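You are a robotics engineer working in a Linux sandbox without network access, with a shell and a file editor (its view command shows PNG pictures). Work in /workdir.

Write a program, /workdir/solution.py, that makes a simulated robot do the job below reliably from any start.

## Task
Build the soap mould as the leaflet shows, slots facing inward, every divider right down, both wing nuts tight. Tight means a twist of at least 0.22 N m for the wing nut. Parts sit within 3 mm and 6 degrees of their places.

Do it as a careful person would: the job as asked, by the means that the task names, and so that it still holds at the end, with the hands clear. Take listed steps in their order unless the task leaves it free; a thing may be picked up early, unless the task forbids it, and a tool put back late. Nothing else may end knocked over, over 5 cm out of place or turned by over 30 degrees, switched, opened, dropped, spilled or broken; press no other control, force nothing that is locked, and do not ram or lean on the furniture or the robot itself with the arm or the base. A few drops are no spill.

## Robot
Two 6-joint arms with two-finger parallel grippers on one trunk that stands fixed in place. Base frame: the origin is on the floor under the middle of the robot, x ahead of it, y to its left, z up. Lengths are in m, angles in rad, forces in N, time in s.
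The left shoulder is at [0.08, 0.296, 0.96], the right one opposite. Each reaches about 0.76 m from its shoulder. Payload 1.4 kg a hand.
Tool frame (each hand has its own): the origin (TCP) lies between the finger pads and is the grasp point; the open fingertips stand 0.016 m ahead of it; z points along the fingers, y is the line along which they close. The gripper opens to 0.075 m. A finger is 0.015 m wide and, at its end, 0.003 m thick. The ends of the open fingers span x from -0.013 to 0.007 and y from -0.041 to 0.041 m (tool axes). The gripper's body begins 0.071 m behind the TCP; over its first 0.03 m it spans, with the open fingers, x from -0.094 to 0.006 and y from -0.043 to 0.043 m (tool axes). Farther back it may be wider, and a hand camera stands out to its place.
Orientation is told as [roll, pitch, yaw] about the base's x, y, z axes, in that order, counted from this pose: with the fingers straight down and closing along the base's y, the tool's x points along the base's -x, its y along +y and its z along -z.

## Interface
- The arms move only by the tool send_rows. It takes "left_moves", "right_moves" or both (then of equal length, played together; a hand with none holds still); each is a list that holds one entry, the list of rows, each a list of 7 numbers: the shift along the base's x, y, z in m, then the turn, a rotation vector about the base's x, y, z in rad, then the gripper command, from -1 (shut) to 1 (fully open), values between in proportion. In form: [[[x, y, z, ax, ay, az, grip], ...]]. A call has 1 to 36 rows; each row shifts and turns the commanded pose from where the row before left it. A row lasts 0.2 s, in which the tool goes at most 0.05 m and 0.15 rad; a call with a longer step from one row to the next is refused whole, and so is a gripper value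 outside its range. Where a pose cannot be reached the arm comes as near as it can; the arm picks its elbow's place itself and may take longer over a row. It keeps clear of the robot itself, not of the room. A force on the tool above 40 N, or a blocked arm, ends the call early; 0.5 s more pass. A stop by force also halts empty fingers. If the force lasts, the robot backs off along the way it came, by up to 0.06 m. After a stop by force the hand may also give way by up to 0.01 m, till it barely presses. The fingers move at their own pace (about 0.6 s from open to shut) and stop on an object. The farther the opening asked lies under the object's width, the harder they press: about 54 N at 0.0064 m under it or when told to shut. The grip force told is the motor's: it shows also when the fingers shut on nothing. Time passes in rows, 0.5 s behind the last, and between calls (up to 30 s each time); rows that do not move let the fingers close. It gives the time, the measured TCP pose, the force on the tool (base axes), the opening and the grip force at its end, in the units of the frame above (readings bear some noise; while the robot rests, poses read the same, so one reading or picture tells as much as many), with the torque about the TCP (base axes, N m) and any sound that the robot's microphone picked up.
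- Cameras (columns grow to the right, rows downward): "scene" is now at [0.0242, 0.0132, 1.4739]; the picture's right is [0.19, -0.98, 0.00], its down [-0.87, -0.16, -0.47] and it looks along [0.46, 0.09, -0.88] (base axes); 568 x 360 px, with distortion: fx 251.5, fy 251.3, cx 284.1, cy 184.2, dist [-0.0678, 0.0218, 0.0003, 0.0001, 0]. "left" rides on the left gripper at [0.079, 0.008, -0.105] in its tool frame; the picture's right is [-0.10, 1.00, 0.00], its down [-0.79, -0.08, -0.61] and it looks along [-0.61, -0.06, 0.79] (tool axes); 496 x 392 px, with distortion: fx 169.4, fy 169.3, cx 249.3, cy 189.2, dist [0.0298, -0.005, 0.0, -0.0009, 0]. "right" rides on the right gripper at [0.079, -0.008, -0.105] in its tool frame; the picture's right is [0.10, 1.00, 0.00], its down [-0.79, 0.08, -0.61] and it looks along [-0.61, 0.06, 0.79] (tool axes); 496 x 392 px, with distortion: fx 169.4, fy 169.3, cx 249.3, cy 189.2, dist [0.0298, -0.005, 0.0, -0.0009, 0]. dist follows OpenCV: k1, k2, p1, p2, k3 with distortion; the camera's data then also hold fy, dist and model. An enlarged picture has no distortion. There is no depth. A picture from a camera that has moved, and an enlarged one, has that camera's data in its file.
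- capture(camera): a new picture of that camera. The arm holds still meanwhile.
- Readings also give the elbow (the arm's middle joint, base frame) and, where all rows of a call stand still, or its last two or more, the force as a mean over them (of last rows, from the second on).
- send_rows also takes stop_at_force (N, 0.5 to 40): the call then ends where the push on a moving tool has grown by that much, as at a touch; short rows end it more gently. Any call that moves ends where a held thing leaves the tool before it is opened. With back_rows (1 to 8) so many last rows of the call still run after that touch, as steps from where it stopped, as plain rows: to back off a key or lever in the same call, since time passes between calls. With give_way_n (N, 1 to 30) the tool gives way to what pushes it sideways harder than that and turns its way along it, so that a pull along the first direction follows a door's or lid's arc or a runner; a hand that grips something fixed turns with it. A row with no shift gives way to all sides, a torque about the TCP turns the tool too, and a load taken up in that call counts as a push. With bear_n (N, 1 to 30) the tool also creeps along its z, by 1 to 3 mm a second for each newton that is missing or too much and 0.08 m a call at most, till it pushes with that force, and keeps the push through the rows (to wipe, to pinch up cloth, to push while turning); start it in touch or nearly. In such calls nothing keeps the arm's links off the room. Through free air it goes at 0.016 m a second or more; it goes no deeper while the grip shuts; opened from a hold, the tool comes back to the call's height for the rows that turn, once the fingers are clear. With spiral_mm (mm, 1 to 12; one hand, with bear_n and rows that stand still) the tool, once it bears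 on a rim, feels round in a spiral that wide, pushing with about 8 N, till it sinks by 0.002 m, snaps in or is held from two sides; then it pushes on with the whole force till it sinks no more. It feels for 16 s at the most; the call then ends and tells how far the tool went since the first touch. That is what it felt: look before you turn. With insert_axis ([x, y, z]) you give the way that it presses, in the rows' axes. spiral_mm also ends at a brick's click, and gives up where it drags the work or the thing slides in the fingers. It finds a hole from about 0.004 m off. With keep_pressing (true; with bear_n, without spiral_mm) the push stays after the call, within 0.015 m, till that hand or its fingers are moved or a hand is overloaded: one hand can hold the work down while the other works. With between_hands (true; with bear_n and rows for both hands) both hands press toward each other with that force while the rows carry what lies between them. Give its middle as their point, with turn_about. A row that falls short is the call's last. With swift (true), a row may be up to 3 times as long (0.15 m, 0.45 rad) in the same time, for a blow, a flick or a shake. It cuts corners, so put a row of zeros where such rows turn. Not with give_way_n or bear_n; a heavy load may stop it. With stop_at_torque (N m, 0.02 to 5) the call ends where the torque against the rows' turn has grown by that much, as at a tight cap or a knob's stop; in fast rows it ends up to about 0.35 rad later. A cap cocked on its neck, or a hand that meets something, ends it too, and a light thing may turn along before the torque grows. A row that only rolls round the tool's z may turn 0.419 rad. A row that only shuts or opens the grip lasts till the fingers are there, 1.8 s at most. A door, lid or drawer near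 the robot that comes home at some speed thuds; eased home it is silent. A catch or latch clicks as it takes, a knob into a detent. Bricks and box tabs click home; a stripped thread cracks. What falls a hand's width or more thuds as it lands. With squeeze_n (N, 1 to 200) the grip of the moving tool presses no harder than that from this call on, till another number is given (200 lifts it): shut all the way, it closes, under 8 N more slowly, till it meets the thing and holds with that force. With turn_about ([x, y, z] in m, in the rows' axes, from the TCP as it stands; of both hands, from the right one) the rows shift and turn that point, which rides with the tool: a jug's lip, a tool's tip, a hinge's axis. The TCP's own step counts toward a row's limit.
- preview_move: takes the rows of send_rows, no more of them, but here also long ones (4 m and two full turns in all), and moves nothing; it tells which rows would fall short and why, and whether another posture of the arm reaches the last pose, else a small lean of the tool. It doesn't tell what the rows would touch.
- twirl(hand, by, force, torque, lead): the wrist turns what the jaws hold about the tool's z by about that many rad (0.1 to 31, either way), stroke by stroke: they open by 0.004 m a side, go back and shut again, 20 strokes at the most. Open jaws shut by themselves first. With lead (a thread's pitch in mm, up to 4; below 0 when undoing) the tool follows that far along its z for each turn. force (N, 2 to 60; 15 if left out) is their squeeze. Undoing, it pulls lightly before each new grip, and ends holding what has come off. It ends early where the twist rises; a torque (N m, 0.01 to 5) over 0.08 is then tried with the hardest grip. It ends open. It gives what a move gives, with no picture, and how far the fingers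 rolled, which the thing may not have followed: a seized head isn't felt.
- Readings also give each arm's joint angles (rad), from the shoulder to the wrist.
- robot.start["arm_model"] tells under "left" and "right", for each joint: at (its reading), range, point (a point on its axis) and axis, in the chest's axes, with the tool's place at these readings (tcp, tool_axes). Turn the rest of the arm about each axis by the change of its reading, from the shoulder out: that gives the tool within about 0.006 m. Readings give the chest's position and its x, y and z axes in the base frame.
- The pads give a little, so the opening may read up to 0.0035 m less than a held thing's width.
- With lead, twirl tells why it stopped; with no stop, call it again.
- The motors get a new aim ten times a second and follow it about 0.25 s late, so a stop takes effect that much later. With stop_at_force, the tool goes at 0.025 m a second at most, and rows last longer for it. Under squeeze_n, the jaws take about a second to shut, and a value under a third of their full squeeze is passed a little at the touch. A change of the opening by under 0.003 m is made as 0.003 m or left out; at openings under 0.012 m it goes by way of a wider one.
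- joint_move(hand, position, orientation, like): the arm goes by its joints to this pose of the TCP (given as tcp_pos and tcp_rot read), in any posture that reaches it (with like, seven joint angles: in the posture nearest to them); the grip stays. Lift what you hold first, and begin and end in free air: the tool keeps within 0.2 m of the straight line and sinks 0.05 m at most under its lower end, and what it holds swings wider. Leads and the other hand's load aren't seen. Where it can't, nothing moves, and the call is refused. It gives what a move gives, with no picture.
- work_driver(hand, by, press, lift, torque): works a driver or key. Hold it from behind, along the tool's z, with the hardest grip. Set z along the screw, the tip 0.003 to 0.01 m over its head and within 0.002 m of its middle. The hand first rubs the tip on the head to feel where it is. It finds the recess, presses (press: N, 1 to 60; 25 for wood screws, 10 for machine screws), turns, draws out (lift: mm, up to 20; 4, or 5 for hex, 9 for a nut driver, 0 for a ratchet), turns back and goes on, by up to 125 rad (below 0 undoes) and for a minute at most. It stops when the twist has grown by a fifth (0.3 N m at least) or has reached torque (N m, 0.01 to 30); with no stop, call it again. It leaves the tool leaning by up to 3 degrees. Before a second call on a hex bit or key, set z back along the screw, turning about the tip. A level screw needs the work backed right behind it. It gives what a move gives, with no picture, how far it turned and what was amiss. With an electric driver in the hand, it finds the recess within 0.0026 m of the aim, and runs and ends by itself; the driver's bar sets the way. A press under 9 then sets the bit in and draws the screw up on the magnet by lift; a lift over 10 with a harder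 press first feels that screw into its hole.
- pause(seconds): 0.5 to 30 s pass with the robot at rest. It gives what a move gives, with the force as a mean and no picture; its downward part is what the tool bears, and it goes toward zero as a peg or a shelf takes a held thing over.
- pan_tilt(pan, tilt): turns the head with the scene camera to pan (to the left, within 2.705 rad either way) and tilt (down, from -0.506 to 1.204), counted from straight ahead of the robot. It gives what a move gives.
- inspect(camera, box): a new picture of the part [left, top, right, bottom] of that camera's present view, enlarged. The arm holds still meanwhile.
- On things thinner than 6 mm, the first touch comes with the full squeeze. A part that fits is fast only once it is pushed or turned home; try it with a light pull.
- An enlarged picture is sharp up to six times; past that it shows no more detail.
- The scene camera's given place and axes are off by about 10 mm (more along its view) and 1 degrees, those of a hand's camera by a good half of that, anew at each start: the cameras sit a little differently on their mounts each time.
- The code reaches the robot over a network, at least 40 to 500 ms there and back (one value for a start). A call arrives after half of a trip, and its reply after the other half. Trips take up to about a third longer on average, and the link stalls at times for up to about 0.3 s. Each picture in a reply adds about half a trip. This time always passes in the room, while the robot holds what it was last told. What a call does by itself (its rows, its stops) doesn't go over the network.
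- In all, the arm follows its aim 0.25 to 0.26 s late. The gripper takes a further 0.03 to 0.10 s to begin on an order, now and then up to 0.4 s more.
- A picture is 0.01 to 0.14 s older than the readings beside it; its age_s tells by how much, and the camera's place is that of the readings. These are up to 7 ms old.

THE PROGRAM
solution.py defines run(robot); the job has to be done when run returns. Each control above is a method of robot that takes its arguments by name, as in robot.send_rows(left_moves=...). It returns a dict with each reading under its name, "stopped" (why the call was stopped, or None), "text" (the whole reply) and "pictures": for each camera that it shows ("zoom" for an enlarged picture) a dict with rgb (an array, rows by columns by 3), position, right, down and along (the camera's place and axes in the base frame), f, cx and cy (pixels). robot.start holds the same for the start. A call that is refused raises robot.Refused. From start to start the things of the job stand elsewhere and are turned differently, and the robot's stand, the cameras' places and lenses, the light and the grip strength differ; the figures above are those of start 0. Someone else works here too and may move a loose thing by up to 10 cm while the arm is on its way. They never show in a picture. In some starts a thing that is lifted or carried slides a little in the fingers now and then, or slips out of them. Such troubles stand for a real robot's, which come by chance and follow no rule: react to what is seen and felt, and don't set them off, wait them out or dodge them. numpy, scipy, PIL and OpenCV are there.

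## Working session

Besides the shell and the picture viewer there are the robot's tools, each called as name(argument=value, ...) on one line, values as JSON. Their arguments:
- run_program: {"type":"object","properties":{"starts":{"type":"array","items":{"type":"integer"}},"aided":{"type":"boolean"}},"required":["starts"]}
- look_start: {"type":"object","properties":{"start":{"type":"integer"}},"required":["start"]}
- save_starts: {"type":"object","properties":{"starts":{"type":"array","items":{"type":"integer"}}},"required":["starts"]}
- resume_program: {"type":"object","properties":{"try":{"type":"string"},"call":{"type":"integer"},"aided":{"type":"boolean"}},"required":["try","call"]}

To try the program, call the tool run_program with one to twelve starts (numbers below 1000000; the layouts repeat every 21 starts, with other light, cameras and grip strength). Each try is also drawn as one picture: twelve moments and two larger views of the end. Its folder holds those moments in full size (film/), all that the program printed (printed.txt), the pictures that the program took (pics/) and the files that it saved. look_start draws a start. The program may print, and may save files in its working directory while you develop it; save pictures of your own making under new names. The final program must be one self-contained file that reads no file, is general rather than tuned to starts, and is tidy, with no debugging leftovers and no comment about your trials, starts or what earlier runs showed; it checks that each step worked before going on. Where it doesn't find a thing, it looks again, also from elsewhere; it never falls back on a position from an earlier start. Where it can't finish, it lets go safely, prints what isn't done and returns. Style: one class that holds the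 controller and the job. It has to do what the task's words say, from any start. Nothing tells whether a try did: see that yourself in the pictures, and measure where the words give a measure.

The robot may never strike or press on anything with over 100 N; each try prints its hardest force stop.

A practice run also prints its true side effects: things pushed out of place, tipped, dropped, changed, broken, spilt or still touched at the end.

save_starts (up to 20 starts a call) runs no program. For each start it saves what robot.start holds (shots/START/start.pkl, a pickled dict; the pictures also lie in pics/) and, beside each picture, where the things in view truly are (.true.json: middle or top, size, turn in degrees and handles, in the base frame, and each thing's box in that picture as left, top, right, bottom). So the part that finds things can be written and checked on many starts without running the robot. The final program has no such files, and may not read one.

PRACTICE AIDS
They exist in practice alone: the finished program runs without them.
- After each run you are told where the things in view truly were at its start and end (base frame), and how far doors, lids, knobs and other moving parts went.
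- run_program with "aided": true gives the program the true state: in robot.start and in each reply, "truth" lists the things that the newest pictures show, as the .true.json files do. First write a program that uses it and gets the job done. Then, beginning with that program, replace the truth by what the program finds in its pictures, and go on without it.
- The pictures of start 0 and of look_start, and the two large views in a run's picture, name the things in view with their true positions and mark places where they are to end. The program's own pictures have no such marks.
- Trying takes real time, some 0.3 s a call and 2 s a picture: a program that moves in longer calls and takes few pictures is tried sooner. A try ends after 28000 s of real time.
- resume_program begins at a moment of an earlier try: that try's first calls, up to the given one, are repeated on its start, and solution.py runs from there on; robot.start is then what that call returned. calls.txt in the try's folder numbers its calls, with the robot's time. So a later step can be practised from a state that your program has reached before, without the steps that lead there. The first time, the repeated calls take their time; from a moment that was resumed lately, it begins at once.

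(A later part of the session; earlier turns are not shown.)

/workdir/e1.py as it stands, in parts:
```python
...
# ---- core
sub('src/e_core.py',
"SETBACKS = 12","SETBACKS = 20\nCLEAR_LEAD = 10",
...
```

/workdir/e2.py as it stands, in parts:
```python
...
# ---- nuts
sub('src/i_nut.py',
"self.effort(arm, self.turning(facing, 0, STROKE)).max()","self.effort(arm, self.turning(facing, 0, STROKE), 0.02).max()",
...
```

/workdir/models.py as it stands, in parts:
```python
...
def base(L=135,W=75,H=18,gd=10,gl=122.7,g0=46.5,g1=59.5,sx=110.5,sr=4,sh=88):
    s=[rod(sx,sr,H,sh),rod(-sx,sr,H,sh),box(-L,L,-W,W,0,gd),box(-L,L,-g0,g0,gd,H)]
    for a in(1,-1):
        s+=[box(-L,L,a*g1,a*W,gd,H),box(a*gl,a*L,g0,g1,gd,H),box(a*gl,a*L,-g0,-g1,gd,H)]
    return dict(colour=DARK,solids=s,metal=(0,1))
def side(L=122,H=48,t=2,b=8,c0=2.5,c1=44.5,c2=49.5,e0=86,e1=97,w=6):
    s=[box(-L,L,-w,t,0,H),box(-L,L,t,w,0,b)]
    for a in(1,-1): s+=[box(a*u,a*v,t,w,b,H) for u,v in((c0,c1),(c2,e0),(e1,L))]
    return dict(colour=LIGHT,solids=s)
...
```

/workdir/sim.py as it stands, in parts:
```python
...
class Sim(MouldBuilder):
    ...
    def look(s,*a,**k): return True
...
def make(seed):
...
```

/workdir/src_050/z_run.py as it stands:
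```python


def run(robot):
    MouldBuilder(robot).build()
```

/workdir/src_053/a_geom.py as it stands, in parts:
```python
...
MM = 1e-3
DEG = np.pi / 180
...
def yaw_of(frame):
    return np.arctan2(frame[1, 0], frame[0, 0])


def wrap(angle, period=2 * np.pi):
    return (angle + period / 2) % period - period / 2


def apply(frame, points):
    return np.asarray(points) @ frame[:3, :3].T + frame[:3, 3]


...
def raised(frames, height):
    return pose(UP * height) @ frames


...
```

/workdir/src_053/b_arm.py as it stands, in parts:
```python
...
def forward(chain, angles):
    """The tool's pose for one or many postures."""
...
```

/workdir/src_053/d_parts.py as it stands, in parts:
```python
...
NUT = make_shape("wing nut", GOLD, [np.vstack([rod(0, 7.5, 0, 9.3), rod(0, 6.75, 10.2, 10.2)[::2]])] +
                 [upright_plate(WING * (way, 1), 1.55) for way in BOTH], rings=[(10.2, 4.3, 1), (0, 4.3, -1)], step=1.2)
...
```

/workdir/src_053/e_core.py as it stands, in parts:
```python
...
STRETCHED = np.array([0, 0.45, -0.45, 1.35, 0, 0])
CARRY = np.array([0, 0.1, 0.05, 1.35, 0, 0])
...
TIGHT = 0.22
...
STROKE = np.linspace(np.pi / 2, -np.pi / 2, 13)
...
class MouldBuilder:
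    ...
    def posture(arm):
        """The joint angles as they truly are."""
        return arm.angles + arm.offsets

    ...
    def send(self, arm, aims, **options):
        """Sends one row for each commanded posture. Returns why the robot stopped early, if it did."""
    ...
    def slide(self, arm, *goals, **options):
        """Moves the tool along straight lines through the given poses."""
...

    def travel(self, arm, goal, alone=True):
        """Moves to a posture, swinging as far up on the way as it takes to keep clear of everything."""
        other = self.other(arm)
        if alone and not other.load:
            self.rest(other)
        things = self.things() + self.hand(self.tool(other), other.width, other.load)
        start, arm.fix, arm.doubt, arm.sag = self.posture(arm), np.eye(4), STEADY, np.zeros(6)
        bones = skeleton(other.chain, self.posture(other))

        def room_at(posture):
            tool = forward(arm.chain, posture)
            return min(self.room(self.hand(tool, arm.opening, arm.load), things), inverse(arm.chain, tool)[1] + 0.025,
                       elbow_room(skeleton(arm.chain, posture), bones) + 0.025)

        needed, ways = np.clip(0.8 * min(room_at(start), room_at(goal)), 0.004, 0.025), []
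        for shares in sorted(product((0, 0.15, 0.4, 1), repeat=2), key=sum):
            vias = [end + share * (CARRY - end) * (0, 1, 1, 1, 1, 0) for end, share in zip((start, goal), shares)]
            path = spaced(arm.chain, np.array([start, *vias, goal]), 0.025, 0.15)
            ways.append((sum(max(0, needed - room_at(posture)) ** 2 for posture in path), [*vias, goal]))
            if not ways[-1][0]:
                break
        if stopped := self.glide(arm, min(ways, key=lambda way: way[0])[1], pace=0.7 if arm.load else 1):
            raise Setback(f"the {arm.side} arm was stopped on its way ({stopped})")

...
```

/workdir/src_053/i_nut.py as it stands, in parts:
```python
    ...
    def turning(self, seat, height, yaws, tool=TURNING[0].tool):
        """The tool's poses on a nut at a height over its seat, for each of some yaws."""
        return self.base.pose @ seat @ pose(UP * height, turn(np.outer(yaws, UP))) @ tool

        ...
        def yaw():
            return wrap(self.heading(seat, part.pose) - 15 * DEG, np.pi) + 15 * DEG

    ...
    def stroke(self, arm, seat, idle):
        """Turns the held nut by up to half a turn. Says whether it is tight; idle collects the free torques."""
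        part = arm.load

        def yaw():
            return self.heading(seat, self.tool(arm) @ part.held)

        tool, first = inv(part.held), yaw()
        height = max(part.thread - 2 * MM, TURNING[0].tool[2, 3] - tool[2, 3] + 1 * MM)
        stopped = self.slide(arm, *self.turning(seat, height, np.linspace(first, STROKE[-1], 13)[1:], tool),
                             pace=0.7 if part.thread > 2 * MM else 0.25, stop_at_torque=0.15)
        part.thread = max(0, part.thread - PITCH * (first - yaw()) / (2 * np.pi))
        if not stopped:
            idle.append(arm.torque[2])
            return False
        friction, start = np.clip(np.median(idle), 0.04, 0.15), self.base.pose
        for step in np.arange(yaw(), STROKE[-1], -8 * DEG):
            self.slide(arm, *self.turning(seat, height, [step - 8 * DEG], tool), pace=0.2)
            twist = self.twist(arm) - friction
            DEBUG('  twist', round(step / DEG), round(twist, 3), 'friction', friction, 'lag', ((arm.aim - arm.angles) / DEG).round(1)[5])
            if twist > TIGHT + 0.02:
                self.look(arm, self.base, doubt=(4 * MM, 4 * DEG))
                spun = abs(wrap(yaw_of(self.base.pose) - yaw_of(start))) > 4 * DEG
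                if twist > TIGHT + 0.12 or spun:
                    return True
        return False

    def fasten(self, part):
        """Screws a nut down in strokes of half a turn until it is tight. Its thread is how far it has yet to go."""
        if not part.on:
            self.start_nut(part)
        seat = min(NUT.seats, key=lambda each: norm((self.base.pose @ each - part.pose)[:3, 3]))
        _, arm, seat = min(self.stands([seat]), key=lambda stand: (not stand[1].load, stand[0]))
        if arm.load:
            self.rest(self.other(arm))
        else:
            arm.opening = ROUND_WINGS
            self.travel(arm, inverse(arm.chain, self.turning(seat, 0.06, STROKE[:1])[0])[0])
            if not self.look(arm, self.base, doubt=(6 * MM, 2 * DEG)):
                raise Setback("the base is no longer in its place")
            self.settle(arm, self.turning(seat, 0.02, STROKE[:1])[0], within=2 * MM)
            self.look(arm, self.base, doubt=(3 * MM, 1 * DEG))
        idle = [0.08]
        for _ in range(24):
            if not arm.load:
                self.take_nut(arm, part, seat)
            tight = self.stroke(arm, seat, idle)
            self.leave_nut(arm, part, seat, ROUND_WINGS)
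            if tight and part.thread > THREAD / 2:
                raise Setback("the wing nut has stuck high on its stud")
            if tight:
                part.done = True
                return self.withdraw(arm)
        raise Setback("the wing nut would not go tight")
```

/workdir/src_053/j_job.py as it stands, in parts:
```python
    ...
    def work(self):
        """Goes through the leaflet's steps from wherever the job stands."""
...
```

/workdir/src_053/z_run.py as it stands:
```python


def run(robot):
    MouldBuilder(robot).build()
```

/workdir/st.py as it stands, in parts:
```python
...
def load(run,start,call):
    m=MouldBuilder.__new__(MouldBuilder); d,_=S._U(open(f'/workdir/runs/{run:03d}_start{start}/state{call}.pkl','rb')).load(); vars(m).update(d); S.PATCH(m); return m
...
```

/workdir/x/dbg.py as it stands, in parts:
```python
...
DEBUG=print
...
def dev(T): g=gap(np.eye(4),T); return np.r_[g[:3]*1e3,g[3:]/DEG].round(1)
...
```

```bash
cd /workdir && export OMP_NUM_THREADS=1 && python3 - <<'E'
def sub(f,a,b):
    s=open(f).read(); assert s.count(a)==1,(f,a,s.count(a)); open(f,'w').write(s.replace(a,b))
s=open('src/i_nut.py').read()
a=s.index('        friction, start = np.clip'); b=s.index('    def fasten')
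open('src/i_nut.py','w').write(s[:a]+'''        steps = np.arange(yaw(), STROKE[-1], -8 * DEG) - 8 * DEG
        return self.tighten(arm, [self.turning(seat, height, [step], tool)[0] for step in steps], np.median(idle))

    def tighten(self, arm, tools, friction):
        """Turns the held nut on, pose by pose, until it is well over tight. Says whether it got there.

        The more the mould turns along on the table, the harder the hand bears down on it.
        """
        start, spun = yaw_of(self.base.pose), 0
        for tool in tools:
            self.slide(arm, raised(tool, -min(4 + 3 * spun / DEG, 14) * MM), pace=0.2)
            twist = self.twist(arm) - np.clip(friction, 0.04, 0.15)
            DEBUG('  twist', round(spun / DEG), round(twist, 3), 'friction', friction, 'lag', ((arm.aim - arm.angles) / DEG).round(1)[5], 'z', dev(inv(tool) @ self.tool(arm))[2], arm.force)
            if twist > TIGHT - 0.05:
                self.look(arm, self.base, doubt=(5 * MM, 4 * DEG))
                spun = abs(wrap(yaw_of(self.base.pose) - start))
            if twist > TIGHT + (0.12 if spun < 15 * DEG else 0.03):
                return True
        return False

'''+s[b:])
sub('src/e_core.py','''        for shares in sorted(product((0, 0.15, 0.4, 1), repeat=2), key=sum):
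            vias = [end + share * (CARRY - end) * (0, 1, 1, 1, 1, 0) for end, share in zip((start, goal), shares)]
''','''        for bulge, shares in product(self.bulges(arm, goal), sorted(product((0, 0.15, 0.4, 1), repeat=2), key=sum)):
            vias = [end + share * (CARRY - end) * (0, 1, 1, 1, 1, 0) for end, share in zip((start, goal), shares)]
            vias[1:1] = np.linspace(*vias, 7)[[1, 5]] + bulge * (STRETCHED - CARRY)
''')
sub('src/e_core.py','''    def travel(self, arm, goal, alone=True):
''','''    def bulges(self, arm, goal):
        """How far the way to a posture may swing outward, the best first: a nut is carried round the open cells."""
        def cells_passed(bulge):
            way = np.linspace(self.posture(arm), goal, 25)
            way += np.outer(np.interp(range(25), (0, 4, 20, 24), (0, bulge, bulge, 0)), STRETCHED - CARRY)
            track = apply(inv(self.base.pose), forward(arm.chain, way)[:, :3, 3])
            return (np.abs(track[:, :2]) < 0.08).all(1).sum()

        return sorted((0, 0.5, 0.9, 1.3, 1.7), key=cells_passed) if arm.load and arm.load.shape is NUT else [0]

    def travel(self, arm, goal, alone=True):
''')
E
cat > sim4.py <<'E'
"""how long a carried nut is over the cells"""
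from sim import *
for seed in range(int(sys.argv[1]),int(sys.argv[2])+1):
    m=make(seed); out=[]; send=m.send; travel=m.travel; T=[]
    def spy(arm,aims,**o):
        if arm.load and arm.load.shape is NUT and m.check:
            p=forward(arm.chain,np.array(aims)+arm.offsets)[:,:3,3]; q=apply(inv(m.base.pose),p)
            out.append('%s %d/%d x%.2f z%.2f'%(arm.side[0],(np.abs(q[:,:2])<(0.087,0.055)).all(1).sum(),len(q),p[:,0].max(),p[:,2].max()))
        return send(arm,aims,**o)
    def timed(*a,**k):
        t=time.time(); travel(*a,**k); T.append(time.time()-t)
    m.send=spy; m.travel=timed
    try: m.work(); res='ok'
    except Exception as e: res='FAIL %s'%e
    print(seed,res,'%.1fs'%max(T),' | '.join(out),[n[:40] for n in m.notes if 'nut' in n],flush=True)
E
python3 build.py x/e9.py && (python3 sim4.py 9000 9009 > x/simA.txt & python3 sim4.py 9010 9019 > x/simB.txt; wait); cat x/simA.txt x/simB.txt; printf '047 26 628\n048 30 1013\n' > x/resume.txt
```

```text
9000 ok 0.9s r 0/35 x0.40 z0.82 | r 0/34 x0.39 z0.82 | r 0/34 x0.36 z0.89 | r 0/29 x0.42 z0.82 | r 0/22 x0.51 z0.91 []
9001 ok 0.6s r 0/20 x0.36 z0.82 | r 0/33 x0.36 z0.89 | r 0/21 x0.33 z0.81 | r 1/32 x0.54 z0.91 []
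9002 ok 0.6s r 0/30 x0.39 z0.84 | r 0/34 x0.36 z0.82 | r 0/22 x0.36 z0.89 | r 3/28 x0.55 z0.91 []
9003 ok 0.8s r 0/23 x0.40 z0.82 | r 0/22 x0.36 z0.81 | r 0/27 x0.38 z0.88 | r 0/21 x0.51 z0.91 []
9004 ok 0.8s r 0/27 x0.45 z0.85 | r 0/20 x0.39 z0.82 | r 0/11 x0.36 z0.81 | r 0/17 x0.36 z0.82 | r 0/35 x0.36 z0.88 | r 0/8 x0.39 z0.82 | l 0/49 x0.50 z0.88 []
9005 ok 0.9s r 0/15 x0.33 z0.82 | r 0/24 x0.36 z0.82 | r 0/39 x0.36 z0.82 | r 0/40 x0.35 z0.84 | r 0/32 x0.35 z0.89 | r 0/25 x0.52 z0.90 []
9006 ok 0.9s r 0/49 x0.47 z0.85 | r 0/17 x0.42 z0.81 | r 0/9 x0.41 z0.82 | r 0/20 x0.39 z0.82 | r 0/27 x0.42 z0.90 | r 8/45 x0.62 z1.01 []
9007 ok 0.8s r 0/40 x0.36 z0.82 | r 0/27 x0.38 z0.88 | r 0/29 x0.39 z0.81 | r 2/32 x0.57 z0.91 []
9008 ok 0.5s r 0/16 x0.42 z0.82 | r 0/39 x0.39 z0.82 | r 0/33 x0.39 z0.88 | r 0/16 x0.42 z0.82 | r 0/39 x0.39 z0.82 | r 2/19 x0.48 z0.91 []
9009 ok 1.0s r 0/23 x0.41 z0.82 | r 0/17 x0.39 z0.82 | r 0/17 x0.39 z0.81 | r 0/27 x0.40 z0.88 | r 3/21 x0.53 z0.91 []
9010 ok 0.9s r 0/19 x0.50 z0.81 | r 0/32 x0.47 z0.88 | r 0/17 x0.51 z0.81 | r 4/34 x0.64 z0.91 ['block touches wing nut|-4 @fetch>move_bl']
9011 ok 0.8s r 0/14 x0.45 z0.82 | r 0/17 x0.45 z0.81 | r 0/33 x0.47 z0.88 | r 0/43 x0.45 z0.82 | r 4/31 x0.64 z0.90 []
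9012 ok 1.0s l 5/66 x0.58 z1.01 | r 0/9 x0.39 z0.82 | r 0/20 x0.39 z0.81 | r 0/33 x0.40 z0.88 | l 0/15 x0.42 z0.88 ['hit jaws-clamp bar|2.7 @start_nut>set_as']
9013 ok 1.0s r 0/44 x0.42 z0.82 | r 0/22 x0.42 z0.81 | r 0/34 x0.42 z0.88 | r 8/31 x0.59 z0.94 []
9014 ok 0.6s r 0/31 x0.42 z0.85 | r 0/39 x0.39 z0.82 | r 0/34 x0.41 z0.88 | r 0/31 x0.41 z0.82 | r 0/20 x0.39 z0.82 | r 3/26 x0.52 z0.91 []
9015 ok 0.8s r 0/24 x0.39 z0.81 | r 0/33 x0.39 z0.88 | r 0/35 x0.36 z0.82 | r 0/20 x0.36 z0.82 | r 3/39 x0.56 z0.91 []
9016 ok 0.9s l 0/16 x0.48 z0.82 | r 0/39 x0.45 z0.82 | r 0/32 x0.47 z0.88 | l 0/16 x0.48 z0.90 []
9017 ok 0.8s r 0/20 x0.36 z0.81 | r 0/21 x0.38 z0.89 | r 0/28 x0.39 z0.82 | r 0/34 x0.39 z0.82 | r 0/31 x0.49 z0.91 []
9018 ok 0.8s l 0/38 x0.33 z0.84 | r 0/18 x0.36 z0.81 | r 0/33 x0.38 z0.88 | l 0/20 x0.35 z0.89 []
9019 ok 0.8s r 0/33 x0.43 z0.88 | r 0/34 x0.36 z0.82 | r 0/41 x0.37 z0.82 | r 0/24 x0.38 z0.82 | r 0/15 x0.36 z0.89 | r 2/29 x0.55 z0.91 []
```

```bash
cd /workdir && cat x/resume.txt && cat x/e9.py && cat src/i_nut.py && cat build.py
```

```text
047 26 628
048 30 1013
def run(robot):
    m,fresh=BEGIN(robot)
    if not fresh:
        for p in m.parts:
            if not hasattr(p,'done'): p.done=p is m.base or p.on is m.base
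        rec=m.recover
        def once(): m.__dict__.pop('recover')
        if 'trouble' not in FLAGS: m.recover=once
    try: m.build()
    except SystemExit: print('gave up')
    print('\n'*1500)

    # -------------------------------------------------------------- the wing nuts

    def turning(self, seat, height, yaws, tool=TURNING[0].tool):
        """The tool's poses on a nut at a height over its seat, for each of some yaws."""
        return self.base.pose @ seat @ pose(UP * height, turn(np.outer(yaws, UP))) @ tool

    def stands(self, seats):
        """For each arm and nut's seat: the effort of a stroke, the arm, and the seat turned to face that arm."""
        for arm, seat in product(self.arms, seats):
            x, y, _ = seat[:3, 3] - apply(inv(self.base.pose), arm.chain.points[0])
            facing = level(*seat[:3, 3], np.arctan2(y, x))
            yield self.effort(arm, self.turning(facing, 0, STROKE), 0.02).max(), arm, facing

    def heading(self, seat, frame):
        """The yaw of a pose against a seat."""
        return yaw_of(inv(self.base.pose @ seat) @ frame)

    def leave_nut(self, arm, part, seat, opening):
        """Opens the jaws round a nut that is on its stud."""
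        yaw = self.heading(seat, self.tool(arm) @ part.held)
        self.release(arm, opening)
        part.pose = self.base.pose @ seat @ level(0, 0, part.thread + 1 * MM, yaw)

    def start_nut(self, part):
        """Stands a nut up and slips it on a free stud. It stays in the jaws if they have it by its boss."""
        for _ in range(5):
            self.make_sure(part)
            if part.pose[2, 2] > 0.7:
                break
            self.set_aside(part)
        else:
            raise Setback("the wing nut would not stand up")
        goals = list(product(self.stands(self.free_seats(part)), range(0, 360, 30)))
        extra = np.full((2, len(goals), len(NUT.grasps)), BY_THE_WINGS)
        extra[..., -len(TURNING):] = np.inf
        for k, ((effort, arm, _), yaw) in enumerate(goals):
            extra[self.arms.index(arm), k, -len(TURNING):] = effort / 2 if yaw % 180 == 90 else np.inf
        seats = np.array([stand[2] @ level(0, 0, 0, yaw * DEG) for stand, yaw in goals])
        plan = self.fetch(part, self.base.pose @ seats, extra)
        arm, seat = plan.arm, goals[plan.index][0][2]
        if plan.grasp.width == TURNING[0].width:
            part.held = part.held @ level(0, 0, 0, np.pi * (part.held[0, 0] > 0))
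            self.lower(arm, seat @ level(0, 0, 0, STROKE[0]), STARTED, self.turning(seat, 0.01, STROKE[::3]))
            part.pose, part.on, part.thread = self.tool(arm) @ part.held, self.base, THREAD
        else:
            self.lower(arm, seats[plan.index], STARTED)
            part.on, part.thread = self.base, THREAD
            self.leave_nut(arm, part, seat, arm.width + RELEASE)
            self.withdraw(arm)

    def swivel(self, arm, seat, height, yaw):
        """Turns the open jaws round a stud to a yaw."""
        now = self.heading(seat, self.tool(arm) @ inv(TURNING[0].tool))
        self.slide(arm, *self.turning(seat, height, np.linspace(now, yaw, 9)))

    def feel_bar(self, arm, seat):
        """Sets the open fingertips on the bar beside a stud. That tells their height better than any picture does."""
        along = wrap(-yaw_of(seat), np.pi)
        touching = self.turning(seat, -2.5 * MM, [along])[0]
        self.swivel(arm, seat, 0.01, along)
        self.settle(arm, raised(touching, 0.005))
        self.slide(arm, raised(touching, -0.009), pace=0.1, shiver=0.7)
        DEBUG('  bar felt', dev(inv(touching) @ self.tool(arm)), arm.force)
        arm.fix, arm.doubt = raised(arm.fix, (touching - self.tool(arm))[2, 3]), STEADY / 1000
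        self.slide(arm, raised(touching, 0.012), pace=0.4)

    def take_nut(self, arm, part, seat):
        """Turns the open jaws back round a nut on its stud and shuts them on it."""
        def yaw():
            return wrap(self.heading(seat, part.pose) - 15 * DEG, np.pi) + 15 * DEG

        if arm.doubt is STEADY:
            self.feel_bar(arm, seat)
        self.swivel(arm, seat, part.thread + 0.009, yaw())
        for spin in (0, 12, -24, 36, -48, 72, -96, 120, -144):
            part.pose = part.pose @ level(0, 0, 0, spin * DEG)
            if self.look(arm, part, apply(part.pose, box(*[-0.02, 0.02] * 3)), doubt=(2.5 * MM, 1 * DEG)):
                break
        else:
            raise Setback("the wing nut is not on its stud")
        if abs(spin) > 12:
            self.swivel(arm, seat, part.thread + 0.009, yaw())
        arm.opening = ROUND_BOSS
        if self.settle(arm, self.turning(seat, max(part.thread - 1 * MM, 2 * MM), [yaw()])[0], tries=6) > 2.5 * MM:
            raise Setback("the jaws did not get round the wing nut")
        self.grip(arm, 0, squeeze_n=200)
        DEBUG('  nut', round(part.thread * 1e3, 2), dev(inv(self.base.pose @ seat) @ part.pose), dev(inv(self.turning(seat, 0, [yaw()])[0]) @ self.tool(arm)), 'width', arm.width)
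        if abs(arm.width - TURNING[0].width + 1 * MM) > 2.2 * MM:
            raise Setback("the jaws did not shut on the wing nut")
        part.held = inv(self.tool(arm)) @ self.base.pose @ seat @ level(0, 0, part.thread, yaw())
        arm.load, arm.grasped = part, arm.width

    def twist(self, arm):
        """The mean torque against a clockwise turn, with the hand at rest."""
        readings = []
        for _ in range(3):
            self.send(arm, [arm.aim] * 2)
            readings.append(arm.torque[2])
        return np.mean(readings)

    def stroke(self, arm, seat, idle):
        """Turns the held nut by up to half a turn. Says whether it is tight; idle collects the free torques."""
        part = arm.load

        def yaw():
            return self.heading(seat, self.tool(arm) @ part.held)

        tool, first = inv(part.held), yaw()
        height = max(part.thread - 2 * MM, TURNING[0].tool[2, 3] - tool[2, 3] + 1 * MM)
        stopped = self.slide(arm, *self.turning(seat, height, np.linspace(first, STROKE[-1], 13)[1:], tool),
                             pace=0.7 if part.thread > 2 * MM else 0.25, stop_at_torque=0.15)
        part.thread = max(0, part.thread - PITCH * (first - yaw()) / (2 * np.pi))
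        if not stopped:
            idle.append(arm.torque[2])
            return False
        steps = np.arange(yaw(), STROKE[-1], -8 * DEG) - 8 * DEG
        return self.tighten(arm, [self.turning(seat, height, [step], tool)[0] for step in steps], np.median(idle))

    def tighten(self, arm, tools, friction):
        """Turns the held nut on, pose by pose, until it is well over tight. Says whether it got there.

        The more the mould turns along on the table, the harder the hand bears down on it.
        """
        start, spun = yaw_of(self.base.pose), 0
        for tool in tools:
            self.slide(arm, raised(tool, -min(4 + 3 * spun / DEG, 14) * MM), pace=0.2)
            twist = self.twist(arm) - np.clip(friction, 0.04, 0.15)
            DEBUG('  twist', round(spun / DEG), round(twist, 3), 'friction', friction, 'lag', ((arm.aim - arm.angles) / DEG).round(1)[5], 'z', dev(inv(tool) @ self.tool(arm))[2], arm.force)
            if twist > TIGHT - 0.05:
                self.look(arm, self.base, doubt=(5 * MM, 4 * DEG))
                spun = abs(wrap(yaw_of(self.base.pose) - start))
            if twist > TIGHT + (0.12 if spun < 15 * DEG else 0.03):
                return True
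        return False

    def fasten(self, part):
        """Screws a nut down in strokes of half a turn until it is tight. Its thread is how far it has yet to go."""
        if not part.on:
            self.start_nut(part)
        seat = min(NUT.seats, key=lambda each: norm((self.base.pose @ each - part.pose)[:3, 3]))
        _, arm, seat = min(self.stands([seat]), key=lambda stand: (not stand[1].load, stand[0]))
        if arm.load:
            self.rest(self.other(arm))
        else:
            arm.opening = ROUND_WINGS
            self.travel(arm, inverse(arm.chain, self.turning(seat, 0.06, STROKE[:1])[0])[0])
            if not self.look(arm, self.base, doubt=(6 * MM, 2 * DEG)):
                raise Setback("the base is no longer in its place")
            self.settle(arm, self.turning(seat, 0.02, STROKE[:1])[0], within=2 * MM)
            self.look(arm, self.base, doubt=(3 * MM, 1 * DEG))
        idle = [0.08]
        for _ in range(24):
            if not arm.load:
                self.take_nut(arm, part, seat)
            tight = self.stroke(arm, seat, idle)
            self.leave_nut(arm, part, seat, ROUND_WINGS)
            if tight and part.thread > THREAD / 2:
                raise Setback("the wing nut has stuck high on its stud")
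            if tight:
                part.done = True
                return self.withdraw(arm)
        raise Setback("the wing nut would not go tight")
import sys,glob,ast
src=''.join(open(f).read() for f in sorted(glob.glob('/workdir/src/[a-y]_*.py')))
if len(sys.argv)>1:
    src+=open('/workdir/x/dbg.py').read()+open(sys.argv[1]).read()
else:
    drop=set()
    for n in ast.walk(ast.parse(src)):
        if isinstance(n,ast.Expr) and isinstance(n.value,ast.Call) and getattr(n.value.func,'id','') in ('DEBUG','REPORT','SAVE','TROUBLE','LAG'):
            drop|=set(range(n.lineno,n.end_lineno+1))
    src=''.join(l for i,l in enumerate(src.splitlines(True),1) if i not in drop)+open('/workdir/src/z_run.py').read()
open('/workdir/solution.py','w').write(src)
compile(src,'solution.py','exec')
```

```bash
cd /workdir && cat x/dbg.py | head -120 && python3 build.py x/e9.py && wc -l solution.py
```

```text
import pickle,os,sys,time
np.set_printoptions(precision=2,suppress=True,linewidth=200)
DEBUG=print
_n=[0]; _calls=[0]; KEEP=[]
_SHAPES=dict(BASE=BASE,SIDE=SIDE,END=END,SPINE=SPINE,CROSS=CROSS,BAR=BAR,NUT=NUT,BLOCK=BLOCK,LEAFLET=LEAFLET,FLOOR=FLOOR)
def _name(S): return next((k for k,v in _SHAPES.items() if v is S),None)
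def _draw(v,scene,res=None,text=None):
    img=v.image.clip(0,255).astype(np.uint8)
    for k,s in res.searches:
        S,T=scene[k]; uv=project(v,apply(T,S.at[s.index]))
        for p,c,t in zip(uv,s.counts,s.trust):
            if abs(p).max()<5000: cv2.circle(img,tuple(int(round(x*8)) for x in p),6,((0,255,0) if t>.05 else (255,0,0)) if c else ((0,200,255) if t>.05 else (0,0,255)),-1,cv2.LINE_AA,3)
    if text: cv2.putText(img,text,(3,14),0,0.5,(255,255,0),1,cv2.LINE_AA)
    return img
def dev(T): g=gap(np.eye(4),T); return np.r_[g[:3]*1e3,g[3:]/DEG].round(1)
_fit=fit; _last=[None]
def fit(views,camera,doubt,bodies,covers=(),*a,**k):
    r=_fit(views,camera,doubt,bodies,covers,*a,**k); r.view,r.covers,r.shift,r.fix=views[-1],covers,np.eye(4),np.eye(4); _last[0]=r; return r
def REPORT(m,arm,what,part,r=None):
    r=r or _last[0]
    os.makedirs('dbg',exist_ok=True); _n[0]+=1
    scene=[(b.shape,b.pose if b.held else inv(r.camera)@b.pose) for b in r.bodies]
    c=pose(apply(r.bodies[0].pose,r.bodies[0].shape.middle))
    print(f'#{_n[0]}',what,arm.side[0],_name(part.shape),f'z{r.view.f/arm.lens.f:.1f}',' '.join(f'{b.match:.2f}/{b.support:.0f}' for b in r.bodies),'shift',dev(inv(c)@r.shift@c)[[0,1,5]],'fix',dev(inv(c)@r.fix@c)[2:5],
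          *(['held',dev(inv(arm.load.held)@arm.mount@r.bodies[-1].pose)] if arm.load else []))
    cv2.imwrite('dbg/%03d.jpg'%_n[0],_draw(r.view,scene,r,'%d %s %s'%(_n[0],what,_name(part.shape)))[...,::-1],[cv2.IMWRITE_JPEG_QUALITY,90])
    with open('dbg/%03d.pkl'%_n[0],'wb') as f: _P(f).dump(dict(what=what,table=r.view.table,image=r.view.image.round().clip(0,255).astype(np.uint8),f=r.view.f,centre=r.view.centre,scene=scene,camera=r.camera,
          covers=[(S if _name(S) else round(arm.width*1e3),T) for S,T in r.covers],held=[b.held for b in r.bodies]))
class _P(pickle.Pickler):
    def persistent_id(self,o): return _name(o) if isinstance(o,Record) else None
class _U(pickle.Unpickler):
    def persistent_load(self,k): return _SHAPES[k]
class Counted:
    def __init__(s,r): s.r=r; s.start=r.start; s.Refused=r.Refused
    def __getattr__(s,k):
        def f(**kw): _calls[0]+=1; return getattr(s.r,k)(**kw)
        return f
def SAVE(m,name=''):
    d={k:v for k,v in vars(m).items() if k not in('robot','reply','recover')}
    with open(f'state{_calls[0]}.pkl','wb') as f: _P(f).dump((d,_calls[0]))
    print('== saved',name,'call',_calls[0],'t',m.reply['time'])
def TROUBLE(m):
    import traceback; print('  in',sys.exc_info()[0].__name__[:5],' > '.join(f.name for f in traceback.extract_tb(sys.exc_info()[2])),'call',_calls[0],'t',m.reply['time'])
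    SAVE(m,'trouble')
    _troubles[0]+=1
    if _troubles[0]>=MAXT: raise SystemExit
_troubles=[0]; MAXT=5
def PATCH(m):
    vars(m).setdefault('block_yaw',yaw_of(m.block.pose))
    for k,v in dict(trails={s.name:m.ground&footprint(box(0.2,0.58,-0.45,0.45,0,0)) for s in LOOSE}).items(): vars(m).setdefault(k,v)
    for p in m.parts: vars(p).setdefault('askew',False); vars(p).setdefault('lost',False); vars(p).setdefault('thread',0.005)
    for a in m.arms:
        if not hasattr(a,'doubt') or np.array_equal(a.doubt,STEADY): a.doubt=STEADY
def BEGIN(robot):
    """fresh builder, or the one saved at the moment this run resumes from"""
    robot=Counted(robot)
    if robot.start['time']<0.5: return MouldBuilder(robot),True
    best=None
    for line in open('/workdir/x/resume.txt').read().strip().split('\n'):
        d,n=_U(open('/workdir/runs/%s_start%s/state%s.pkl'%tuple(line.split()[:3]),'rb')).load()
        e=sum(norm(inverse(a.chain,MouldBuilder.read_pose(robot.start,a.side))[0]-a.angles) for a in d['arms'])
        if best is None or e<best[0]: best=(e,d,n,line.split())
    m=MouldBuilder.__new__(MouldBuilder); _,d,_calls[0],FLAGS[:]=best; print('resumed',FLAGS,best[0])
    vars(m).update(d); PATCH(m); m.robot=robot; m.note(robot.start); return m,False
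FLAGS=[]
def LAG(m,arm):
    g=gap(forward(arm.chain,arm.aim),forward(arm.chain,arm.angles)); t=[l for l in m.reply['text'].split('\n') if 'out of reach' in l]
    if norm(g[:3])>0.03 or t or (m.reply['stopped'] and 'torque' not in m.reply['stopped']):
        print('  LAG call',_calls[0],arm.side,(g[:3]*1e3).round(),'q',(arm.aim/DEG).round(),m.reply['stopped'],t and t[0][t[0].find('('):][:120])
2229 solution.py
```

resume_program(try="047_start26", call=628)

```text
start 26: the program ran to its end; ended at 2480 s after 493 calls; force stops 0; side effects: none; picture: runs/054_start26/film.png
truly, at the start (base frame, m): mould base middle [0.494, -0.119, 0.784], turned 94.0 degrees; long mould side middle [0.315, 0.237, 0.764], turned 81.0 degrees; short mould end middle [0.503, 0.114, 0.76], turned -91.0 degrees; clamp bar middle [0.329, -0.003, 0.748], turned 149.0 degrees; long mould side middle [0.401, 0.253, 0.764], turned -109.0 degrees; short mould end middle [0.632, 0.16, 0.76], turned -51.0 degrees; clamp bar middle [0.588, 0.327, 0.748], turned -25.0 degrees; long divider middle [0.531, -0.419, 0.764], turned -104.0 degrees; cross divider middle [0.432, -0.395, 0.773], turned -104.0 degrees; cross divider middle [0.465, -0.403, 0.773], turned -104.0 degrees; cross divider middle [0.498, -0.411, 0.773], turned -104.0 degrees; wing nut middle [0.318, -0.158, 0.747], turned -92.0 degrees; wing nut middle [0.314, -0.296, 0.747], turned 149.0 degrees; divider block middle [0.482, -0.407, 0.747], turned -104.0 degrees
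truly, at the end (base frame, m): mould base middle [0.357, -0.058, 0.784], turned 84.0 degrees; long mould side middle [0.409, -0.064, 0.778], turned 85.0 degrees; short mould end middle [0.366, 0.033, 0.782], turned 174.0 degrees; clamp bar middle [0.367, 0.05, 0.804], turned 84.0 degrees; long mould side middle [0.304, -0.053, 0.778], turned -96.0 degrees; short mould end middle [0.347, -0.15, 0.782], turned -5.0 degrees; clamp bar middle [0.346, -0.168, 0.804], turned 85.0 degrees; long divider middle [0.356, -0.058, 0.78], turned 84.0 degrees; cross divider middle [0.361, -0.014, 0.789], turned -5.0 degrees; cross divider middle [0.356, -0.058, 0.789], turned -5.0 degrees; cross divider middle [0.352, -0.103, 0.789], turned 175.0 degrees; wing nut middle [0.368, 0.051, 0.822], turned 76.0 degrees; wing nut middle [0.346, -0.168, 0.822], turned -126.0 degrees; divider block middle [0.479, -0.407, 0.747], turned -104.0 degrees
0.00/0 1.00/39 0.85/86 0.00/0 0.39/38 shift [-0.  -0.3 -0. ] fix [ 0.  0. -0.] held [ 0.   0.4 -0.  -0.   0.   0.1]
  twist 1 0.223 friction 0.05 lag 2.5 z -1.2 [-0.3  0.5  2.1]
#69 look l BASE z1.7 0.62/200 1.00/2 1.00/22 1.00/44 0.19/40 0.97/89 0.96/172 0.96/202 0.93/55 1.00/13 1.00/34 0.68/103 0.00/0 0.31/31 shift [ 0.2  0.2 -0.1] fix [-0.  0. -0.] held [-0.5 -0.6  0.   0.1  0.   0.4]
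  twist 1 0.333 friction 0.05 lag 3.0 z -1.0 [ 1.6 -0.6  3.4]
#70 look l BASE z1.7 0.63/203 0.00/0 1.00/27 1.00/45 0.29/48 0.95/85 0.98/177 0.98/201 0.91/91 0.40/28 0.95/29 0.69/102 0.00/0 0.32/27 shift [-1.3 -0.6 -0.7] fix [0. 0. 0.] held [ 0.2 -0.2  0.   0.   0.   0.3]
  twist 1 0.41 friction 0.05 lag 3.2 z -0.6 [ 1.4 -1.7  5.1]
#71 look l BASE z1.7 0.58/215 1.00/5 0.90/54 0.00/51 0.30/53 0.97/69 0.98/184 0.94/194 0.93/114 0.32/44 0.87/27 0.68/107 0.91/79 0.19/21 shift [-4.2 -0.9 -2.3] fix [ 0.1 -0.   0. ] held [-0.1 -0.2  0.   0.1 -0.   0.3]
== saved wing nut call 1119 t 2473.5
The mould is built.
```

resume_program(try="048_start30", call=1013)

```text
start 30: the program ran to its end; ended at 2505 s after 203 calls; force stops 0; side effects: none; picture: runs/055_start30/film.png
truly, at the start (base frame, m): mould base middle [0.546, 0.106, 0.784], turned 84.0 degrees; long mould side middle [0.388, 0.424, 0.764], turned -106.0 degrees; short mould end middle [0.645, 0.436, 0.76], turned 95.0 degrees; clamp bar middle [0.372, 0.122, 0.748], turned 31.0 degrees; long mould side middle [0.458, 0.392, 0.764], turned 93.0 degrees; short mould end middle [0.721, 0.38, 0.76], turned 93.0 degrees; clamp bar middle [0.519, 0.417, 0.748], turned 7.0 degrees; long divider middle [0.612, -0.168, 0.764], turned -72.0 degrees; cross divider middle [0.515, -0.199, 0.773], turned -72.0 degrees; cross divider middle [0.547, -0.189, 0.773], turned -72.0 degrees; cross divider middle [0.58, -0.178, 0.773], turned -72.0 degrees; wing nut middle [0.425, -0.152, 0.747], turned 78.0 degrees; wing nut middle [0.41, -0.294, 0.747], turned -153.0 degrees; divider block middle [0.564, -0.184, 0.747], turned -72.0 degrees
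truly, at the end (base frame, m): mould base middle [0.392, 0.025, 0.784], turned 83.0 degrees; long mould side middle [0.445, 0.019, 0.778], turned 83.0 degrees; short mould end middle [0.404, 0.117, 0.782], turned 173.0 degrees; clamp bar middle [0.379, -0.084, 0.804], turned 83.0 degrees; long mould side middle [0.34, 0.032, 0.778], turned -97.0 degrees; short mould end middle [0.381, -0.066, 0.782], turned -7.0 degrees; clamp bar middle [0.406, 0.134, 0.804], turned -97.0 degrees; long divider middle [0.393, 0.025, 0.78], turned 83.0 degrees; cross divider middle [0.398, 0.069, 0.789], turned -7.0 degrees; cross divider middle [0.393, 0.025, 0.789], turned 173.0 degrees; cross divider middle [0.387, -0.019, 0.789], turned -7.0 degrees; wing nut middle [0.406, 0.135, 0.822], turned 89.0 degrees; wing nut middle [0.379, -0.084, 0.822], turned 38.0 degrees; divider block middle [0.564, -0.183, 0.747], turned -73.0 degrees
  0.4 -0.1] fix [ 0. -0. -0.] held [ 1.1  0.6  0.  -0.2  0.   0.3]
  twist 1 0.163 friction 0.08 lag 2.3 z -0.7 [ 1.3 -0.6  1.9]
  twist 1 0.277 friction 0.08 lag 2.7 z -0.8 [ 1.4 -0.6  1.6]
#27 look l BASE z1.9 0.76/223 0.67/4 0.85/21 0.00/29 0.67/41 0.78/91 0.79/51 0.00/0 1.00/191 0.00/0 0.89/37 0.00/0 0.18/39 0.21/8 shift [-0.2 -0.4 -0.3] fix [ 0. -0. -0.] held [ 0.1 -0.1  0.   0.  -0.  -0. ]
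  twist 1 0.277 friction 0.08 lag 2.5 z -0.5 [ 1.3 -2.9  2.6]
#28 look l BASE z1.8 0.77/232 0.00/0 1.00/25 0.00/36 0.67/50 0.94/139 1.00/51 0.71/22 1.00/197 0.00/0 0.94/33 0.00/0 0.70/84 0.17/13 shift [-7.8 -2.2 -4. ] fix [0. 0. 0.] held [ 0.2  0.3 -0.  -0.1 -0.  -0. ]
  twist 5 0.447 friction 0.08 lag 3.5 z 0.2 [ 2.6 -3.6  8.7]
#29 look l BASE z1.8 0.70/205 1.00/1 1.00/22 1.00/42 0.00/55 0.99/182 0.88/65 0.78/53 1.00/195 0.20/14 1.00/31 0.00/0 0.74/90 0.24/20 shift [-3.6 -1.  -1.7] fix [ 0. -0.  0.] held [-0.1  0.1 -0.  -0.  -0.  -0.1]
== saved wing nut call 1214 t 2499.0
The mould is built.
```

```bash
cd /workdir && grep -E "twist|saved|Setback|in " runs/054_start26/printed.txt | cut -c1-150; echo; grep -E "twist|saved|Setback| in " runs/055_start30/printed.txt | cut -c1-150
```

```text
== saved stock call 628 t 1215.4
  twist 0 0.057 friction 0.07 lag 1.4 z -1.2 [-2.6  0.2  0.5]
  twist 0 0.087 friction 0.07 lag 1.4 z -1.1 [-2.1  0.2  0. ]
  twist 0 0.11 friction 0.07 lag 1.7 z -1.2 [-2.4  1.3  0.3]
  twist 0 0.237 friction 0.07 lag 2.2 z -1.1 [-3.3  2.   0.1]
  twist 0 0.267 friction 0.07 lag 2.2 z -1.1 [-1.6  0.3 -0.1]
  twist 0 0.257 friction 0.07 lag 2.4 z -1.0 [-1.2  1.9  1.1]
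  twist 0 0.243 friction 0.07 lag 2.1 z -1.3 [-2.9  0.2  0.1]
  twist 0 0.357 friction 0.07 lag 2.3 z -1.2 [-1.3  1.6  0.1]
== saved wing nut call 866 t 1830.7
Setback: the jaws did not get round the wing nut.
  in Runti build > work > fasten > take_nut call 919 t 1955.8
== saved trouble call 919 t 1955.8
== saved stock call 956 t 2011.8
  twist 0 0.14 friction 0.05 lag 1.4 z -1.2 [-2.5  2.6  0.6]
  twist 0 0.187 friction 0.05 lag 2.0 z -1.2 [ 0.8 -0.6  1.3]
  twist 0 0.24 friction 0.05 lag 1.9 z -1.1 [0.1 0.9 2.4]
  twist 1 0.297 friction 0.05 lag 2.7 z -1.3 [ 0.9 -0.7  2.5]
  twist 1 0.283 friction 0.05 lag 2.9 z -1.3 [1.3 0.2 3. ]
  twist 1 0.223 friction 0.05 lag 2.5 z -1.2 [-0.3  0.5  2.1]
  twist 1 0.333 friction 0.05 lag 3.0 z -1.0 [ 1.6 -0.6  3.4]
  twist 1 0.41 friction 0.05 lag 3.2 z -0.6 [ 1.4 -1.7  5.1]
== saved wing nut call 1119 t 2473.5

== saved stock call 1013 t 1977.2
  twist 0 0.107 friction 0.08 lag 1.9 z -0.6 [-0.9 -1.1  0.2]
  twist 0 0.167 friction 0.08 lag 2.1 z -0.7 [ 0.5 -1.4  0.2]
  twist 0 0.207 friction 0.08 lag 2.2 z -0.7 [ 1.3 -1.1  1.2]
  twist 0 0.21 friction 0.08 lag 2.3 z -0.5 [-1.8 -0.9  0.5]
  twist 1 0.163 friction 0.08 lag 2.3 z -0.7 [ 1.3 -0.6  1.9]
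  twist 1 0.277 friction 0.08 lag 2.7 z -0.8 [ 1.4 -0.6  1.6]
  twist 1 0.277 friction 0.08 lag 2.5 z -0.5 [ 1.3 -2.9  2.6]
  twist 5 0.447 friction 0.08 lag 3.5 z 0.2 [ 2.6 -3.6  8.7]
== saved wing nut call 1214 t 2499.0
```

```bash
cd /workdir && ls runs | tail -5 && grep -n -B14 -A6 "did not get round" runs/054_start26/printed.txt | cut -c1-200
```

```text
053_start97
053_start98
053_start99
054_start26
055_start30
88-#42 side l NUT z3.8 0.70/344 1.00/58 0.96/88 0.86/118 0.78/113 0.98/152 0.93/129 0.88/223 0.00/0 0.00/8 0.92/53 0.00/0 0.77/125 shift [0. 0. 0.] fix [0. 0. 0.]
89-   change [ 0.9  0.2 -4.3 -0.1  1.2 -0.3]
90-#43 look r BASE z6.0 0.00/45 1.00/9 0.00/0 0.00/0 0.00/0 0.00/38 0.00/0 0.85/210 0.00/0 0.00/0 0.94/170 0.00/0 0.65/208 shift [-0.1 -0.5 -0.1] fix [ 0.1 -0.  -0.2] held [ 1.9  0.4  0.1  0.1 -0.   0
91-  from [ 0.5  0.3 16.9  0.  -0.1  0.3]
92-#44 side l NUT z4.6 0.80/277 0.95/37 0.00/0 0.89/18 0.46/74 1.00/99 1.00/28 1.00/155 0.00/0 0.00/0 0.96/42 0.00/0 0.74/92 shift [0. 0. 0.] fix [0. 0. 0.]
93-   change [ 0.4  0.   0.5  0.1  0.8 -0.1]
94-  at [-0.1  0.2  7.5  0.4  0.9 -0.1] [-4.  -6.5 -1.9]
95-#45 side l NUT z4.6 0.84/277 0.89/36 0.00/0 0.89/18 0.45/73 1.00/98 1.00/31 0.67/154 0.00/0 0.00/0 0.96/41 0.00/0 0.68/93 shift [0. 0. 0.] fix [0. 0. 0.]
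96-   change [ 0.3  0.5  0.5 -0.2  0.1 -0. ]
97-  at [ 0.4  0.   7.8 -0.3  0.5 -0.1] [-0.3  0.1  3.3]
98-  bar felt [-0.6  0.2 -0.9  0.4 -0.5 -0. ] [-2.7 -4.   2.2]
99-#46 look r NUT z4.4 0.00/18 1.00/26 0.00/0 0.00/0 0.00/0 0.00/16 0.00/0 0.76/119 0.00/0 0.00/0 0.77/96 0.67/125 0.00/0 shift [0.7 0.2 0.1] fix [ 0. -0.  0.]
100-  nut 6.38 [ -0.3  -0.1   7.5  -0.1   0.1 -89.7] [-0.   0.2 -5.6 -0.1 -0.  -0. ] width 0.0138
101-#47 look r NUT z4.4 0.00/18 1.00/24 0.00/0 0.00/0 0.00/0 1.00/22 0.00/0 0.70/116 0.00/0 0.00/0 0.73/87 0.61/107 0.00/0 shift [-0.  -0.1 -0.2] fix [ 0. -0.  0.]
102:Setback: the jaws did not get round the wing nut.
103-  in Runti build > work > fasten > take_nut call 919 t 1955.8
104-== saved trouble call 919 t 1955.8
105-located base [0.33] [358.35 -60.09 740.  ] 88
106-  scores [1006.]
107-#48 choose r BASE z1.7 1.00/276 0.90/94 0.67/117 0.88/137 0.91/128 0.96/140 0.92/185 0.99/234 0.84/124 0.87/132 0.12/94 0.91/112 0.78/154 shift [-2.3  3.  -1.1] fix [-1.5 -0.2 -0.1]
108-  scores [1012.]
```

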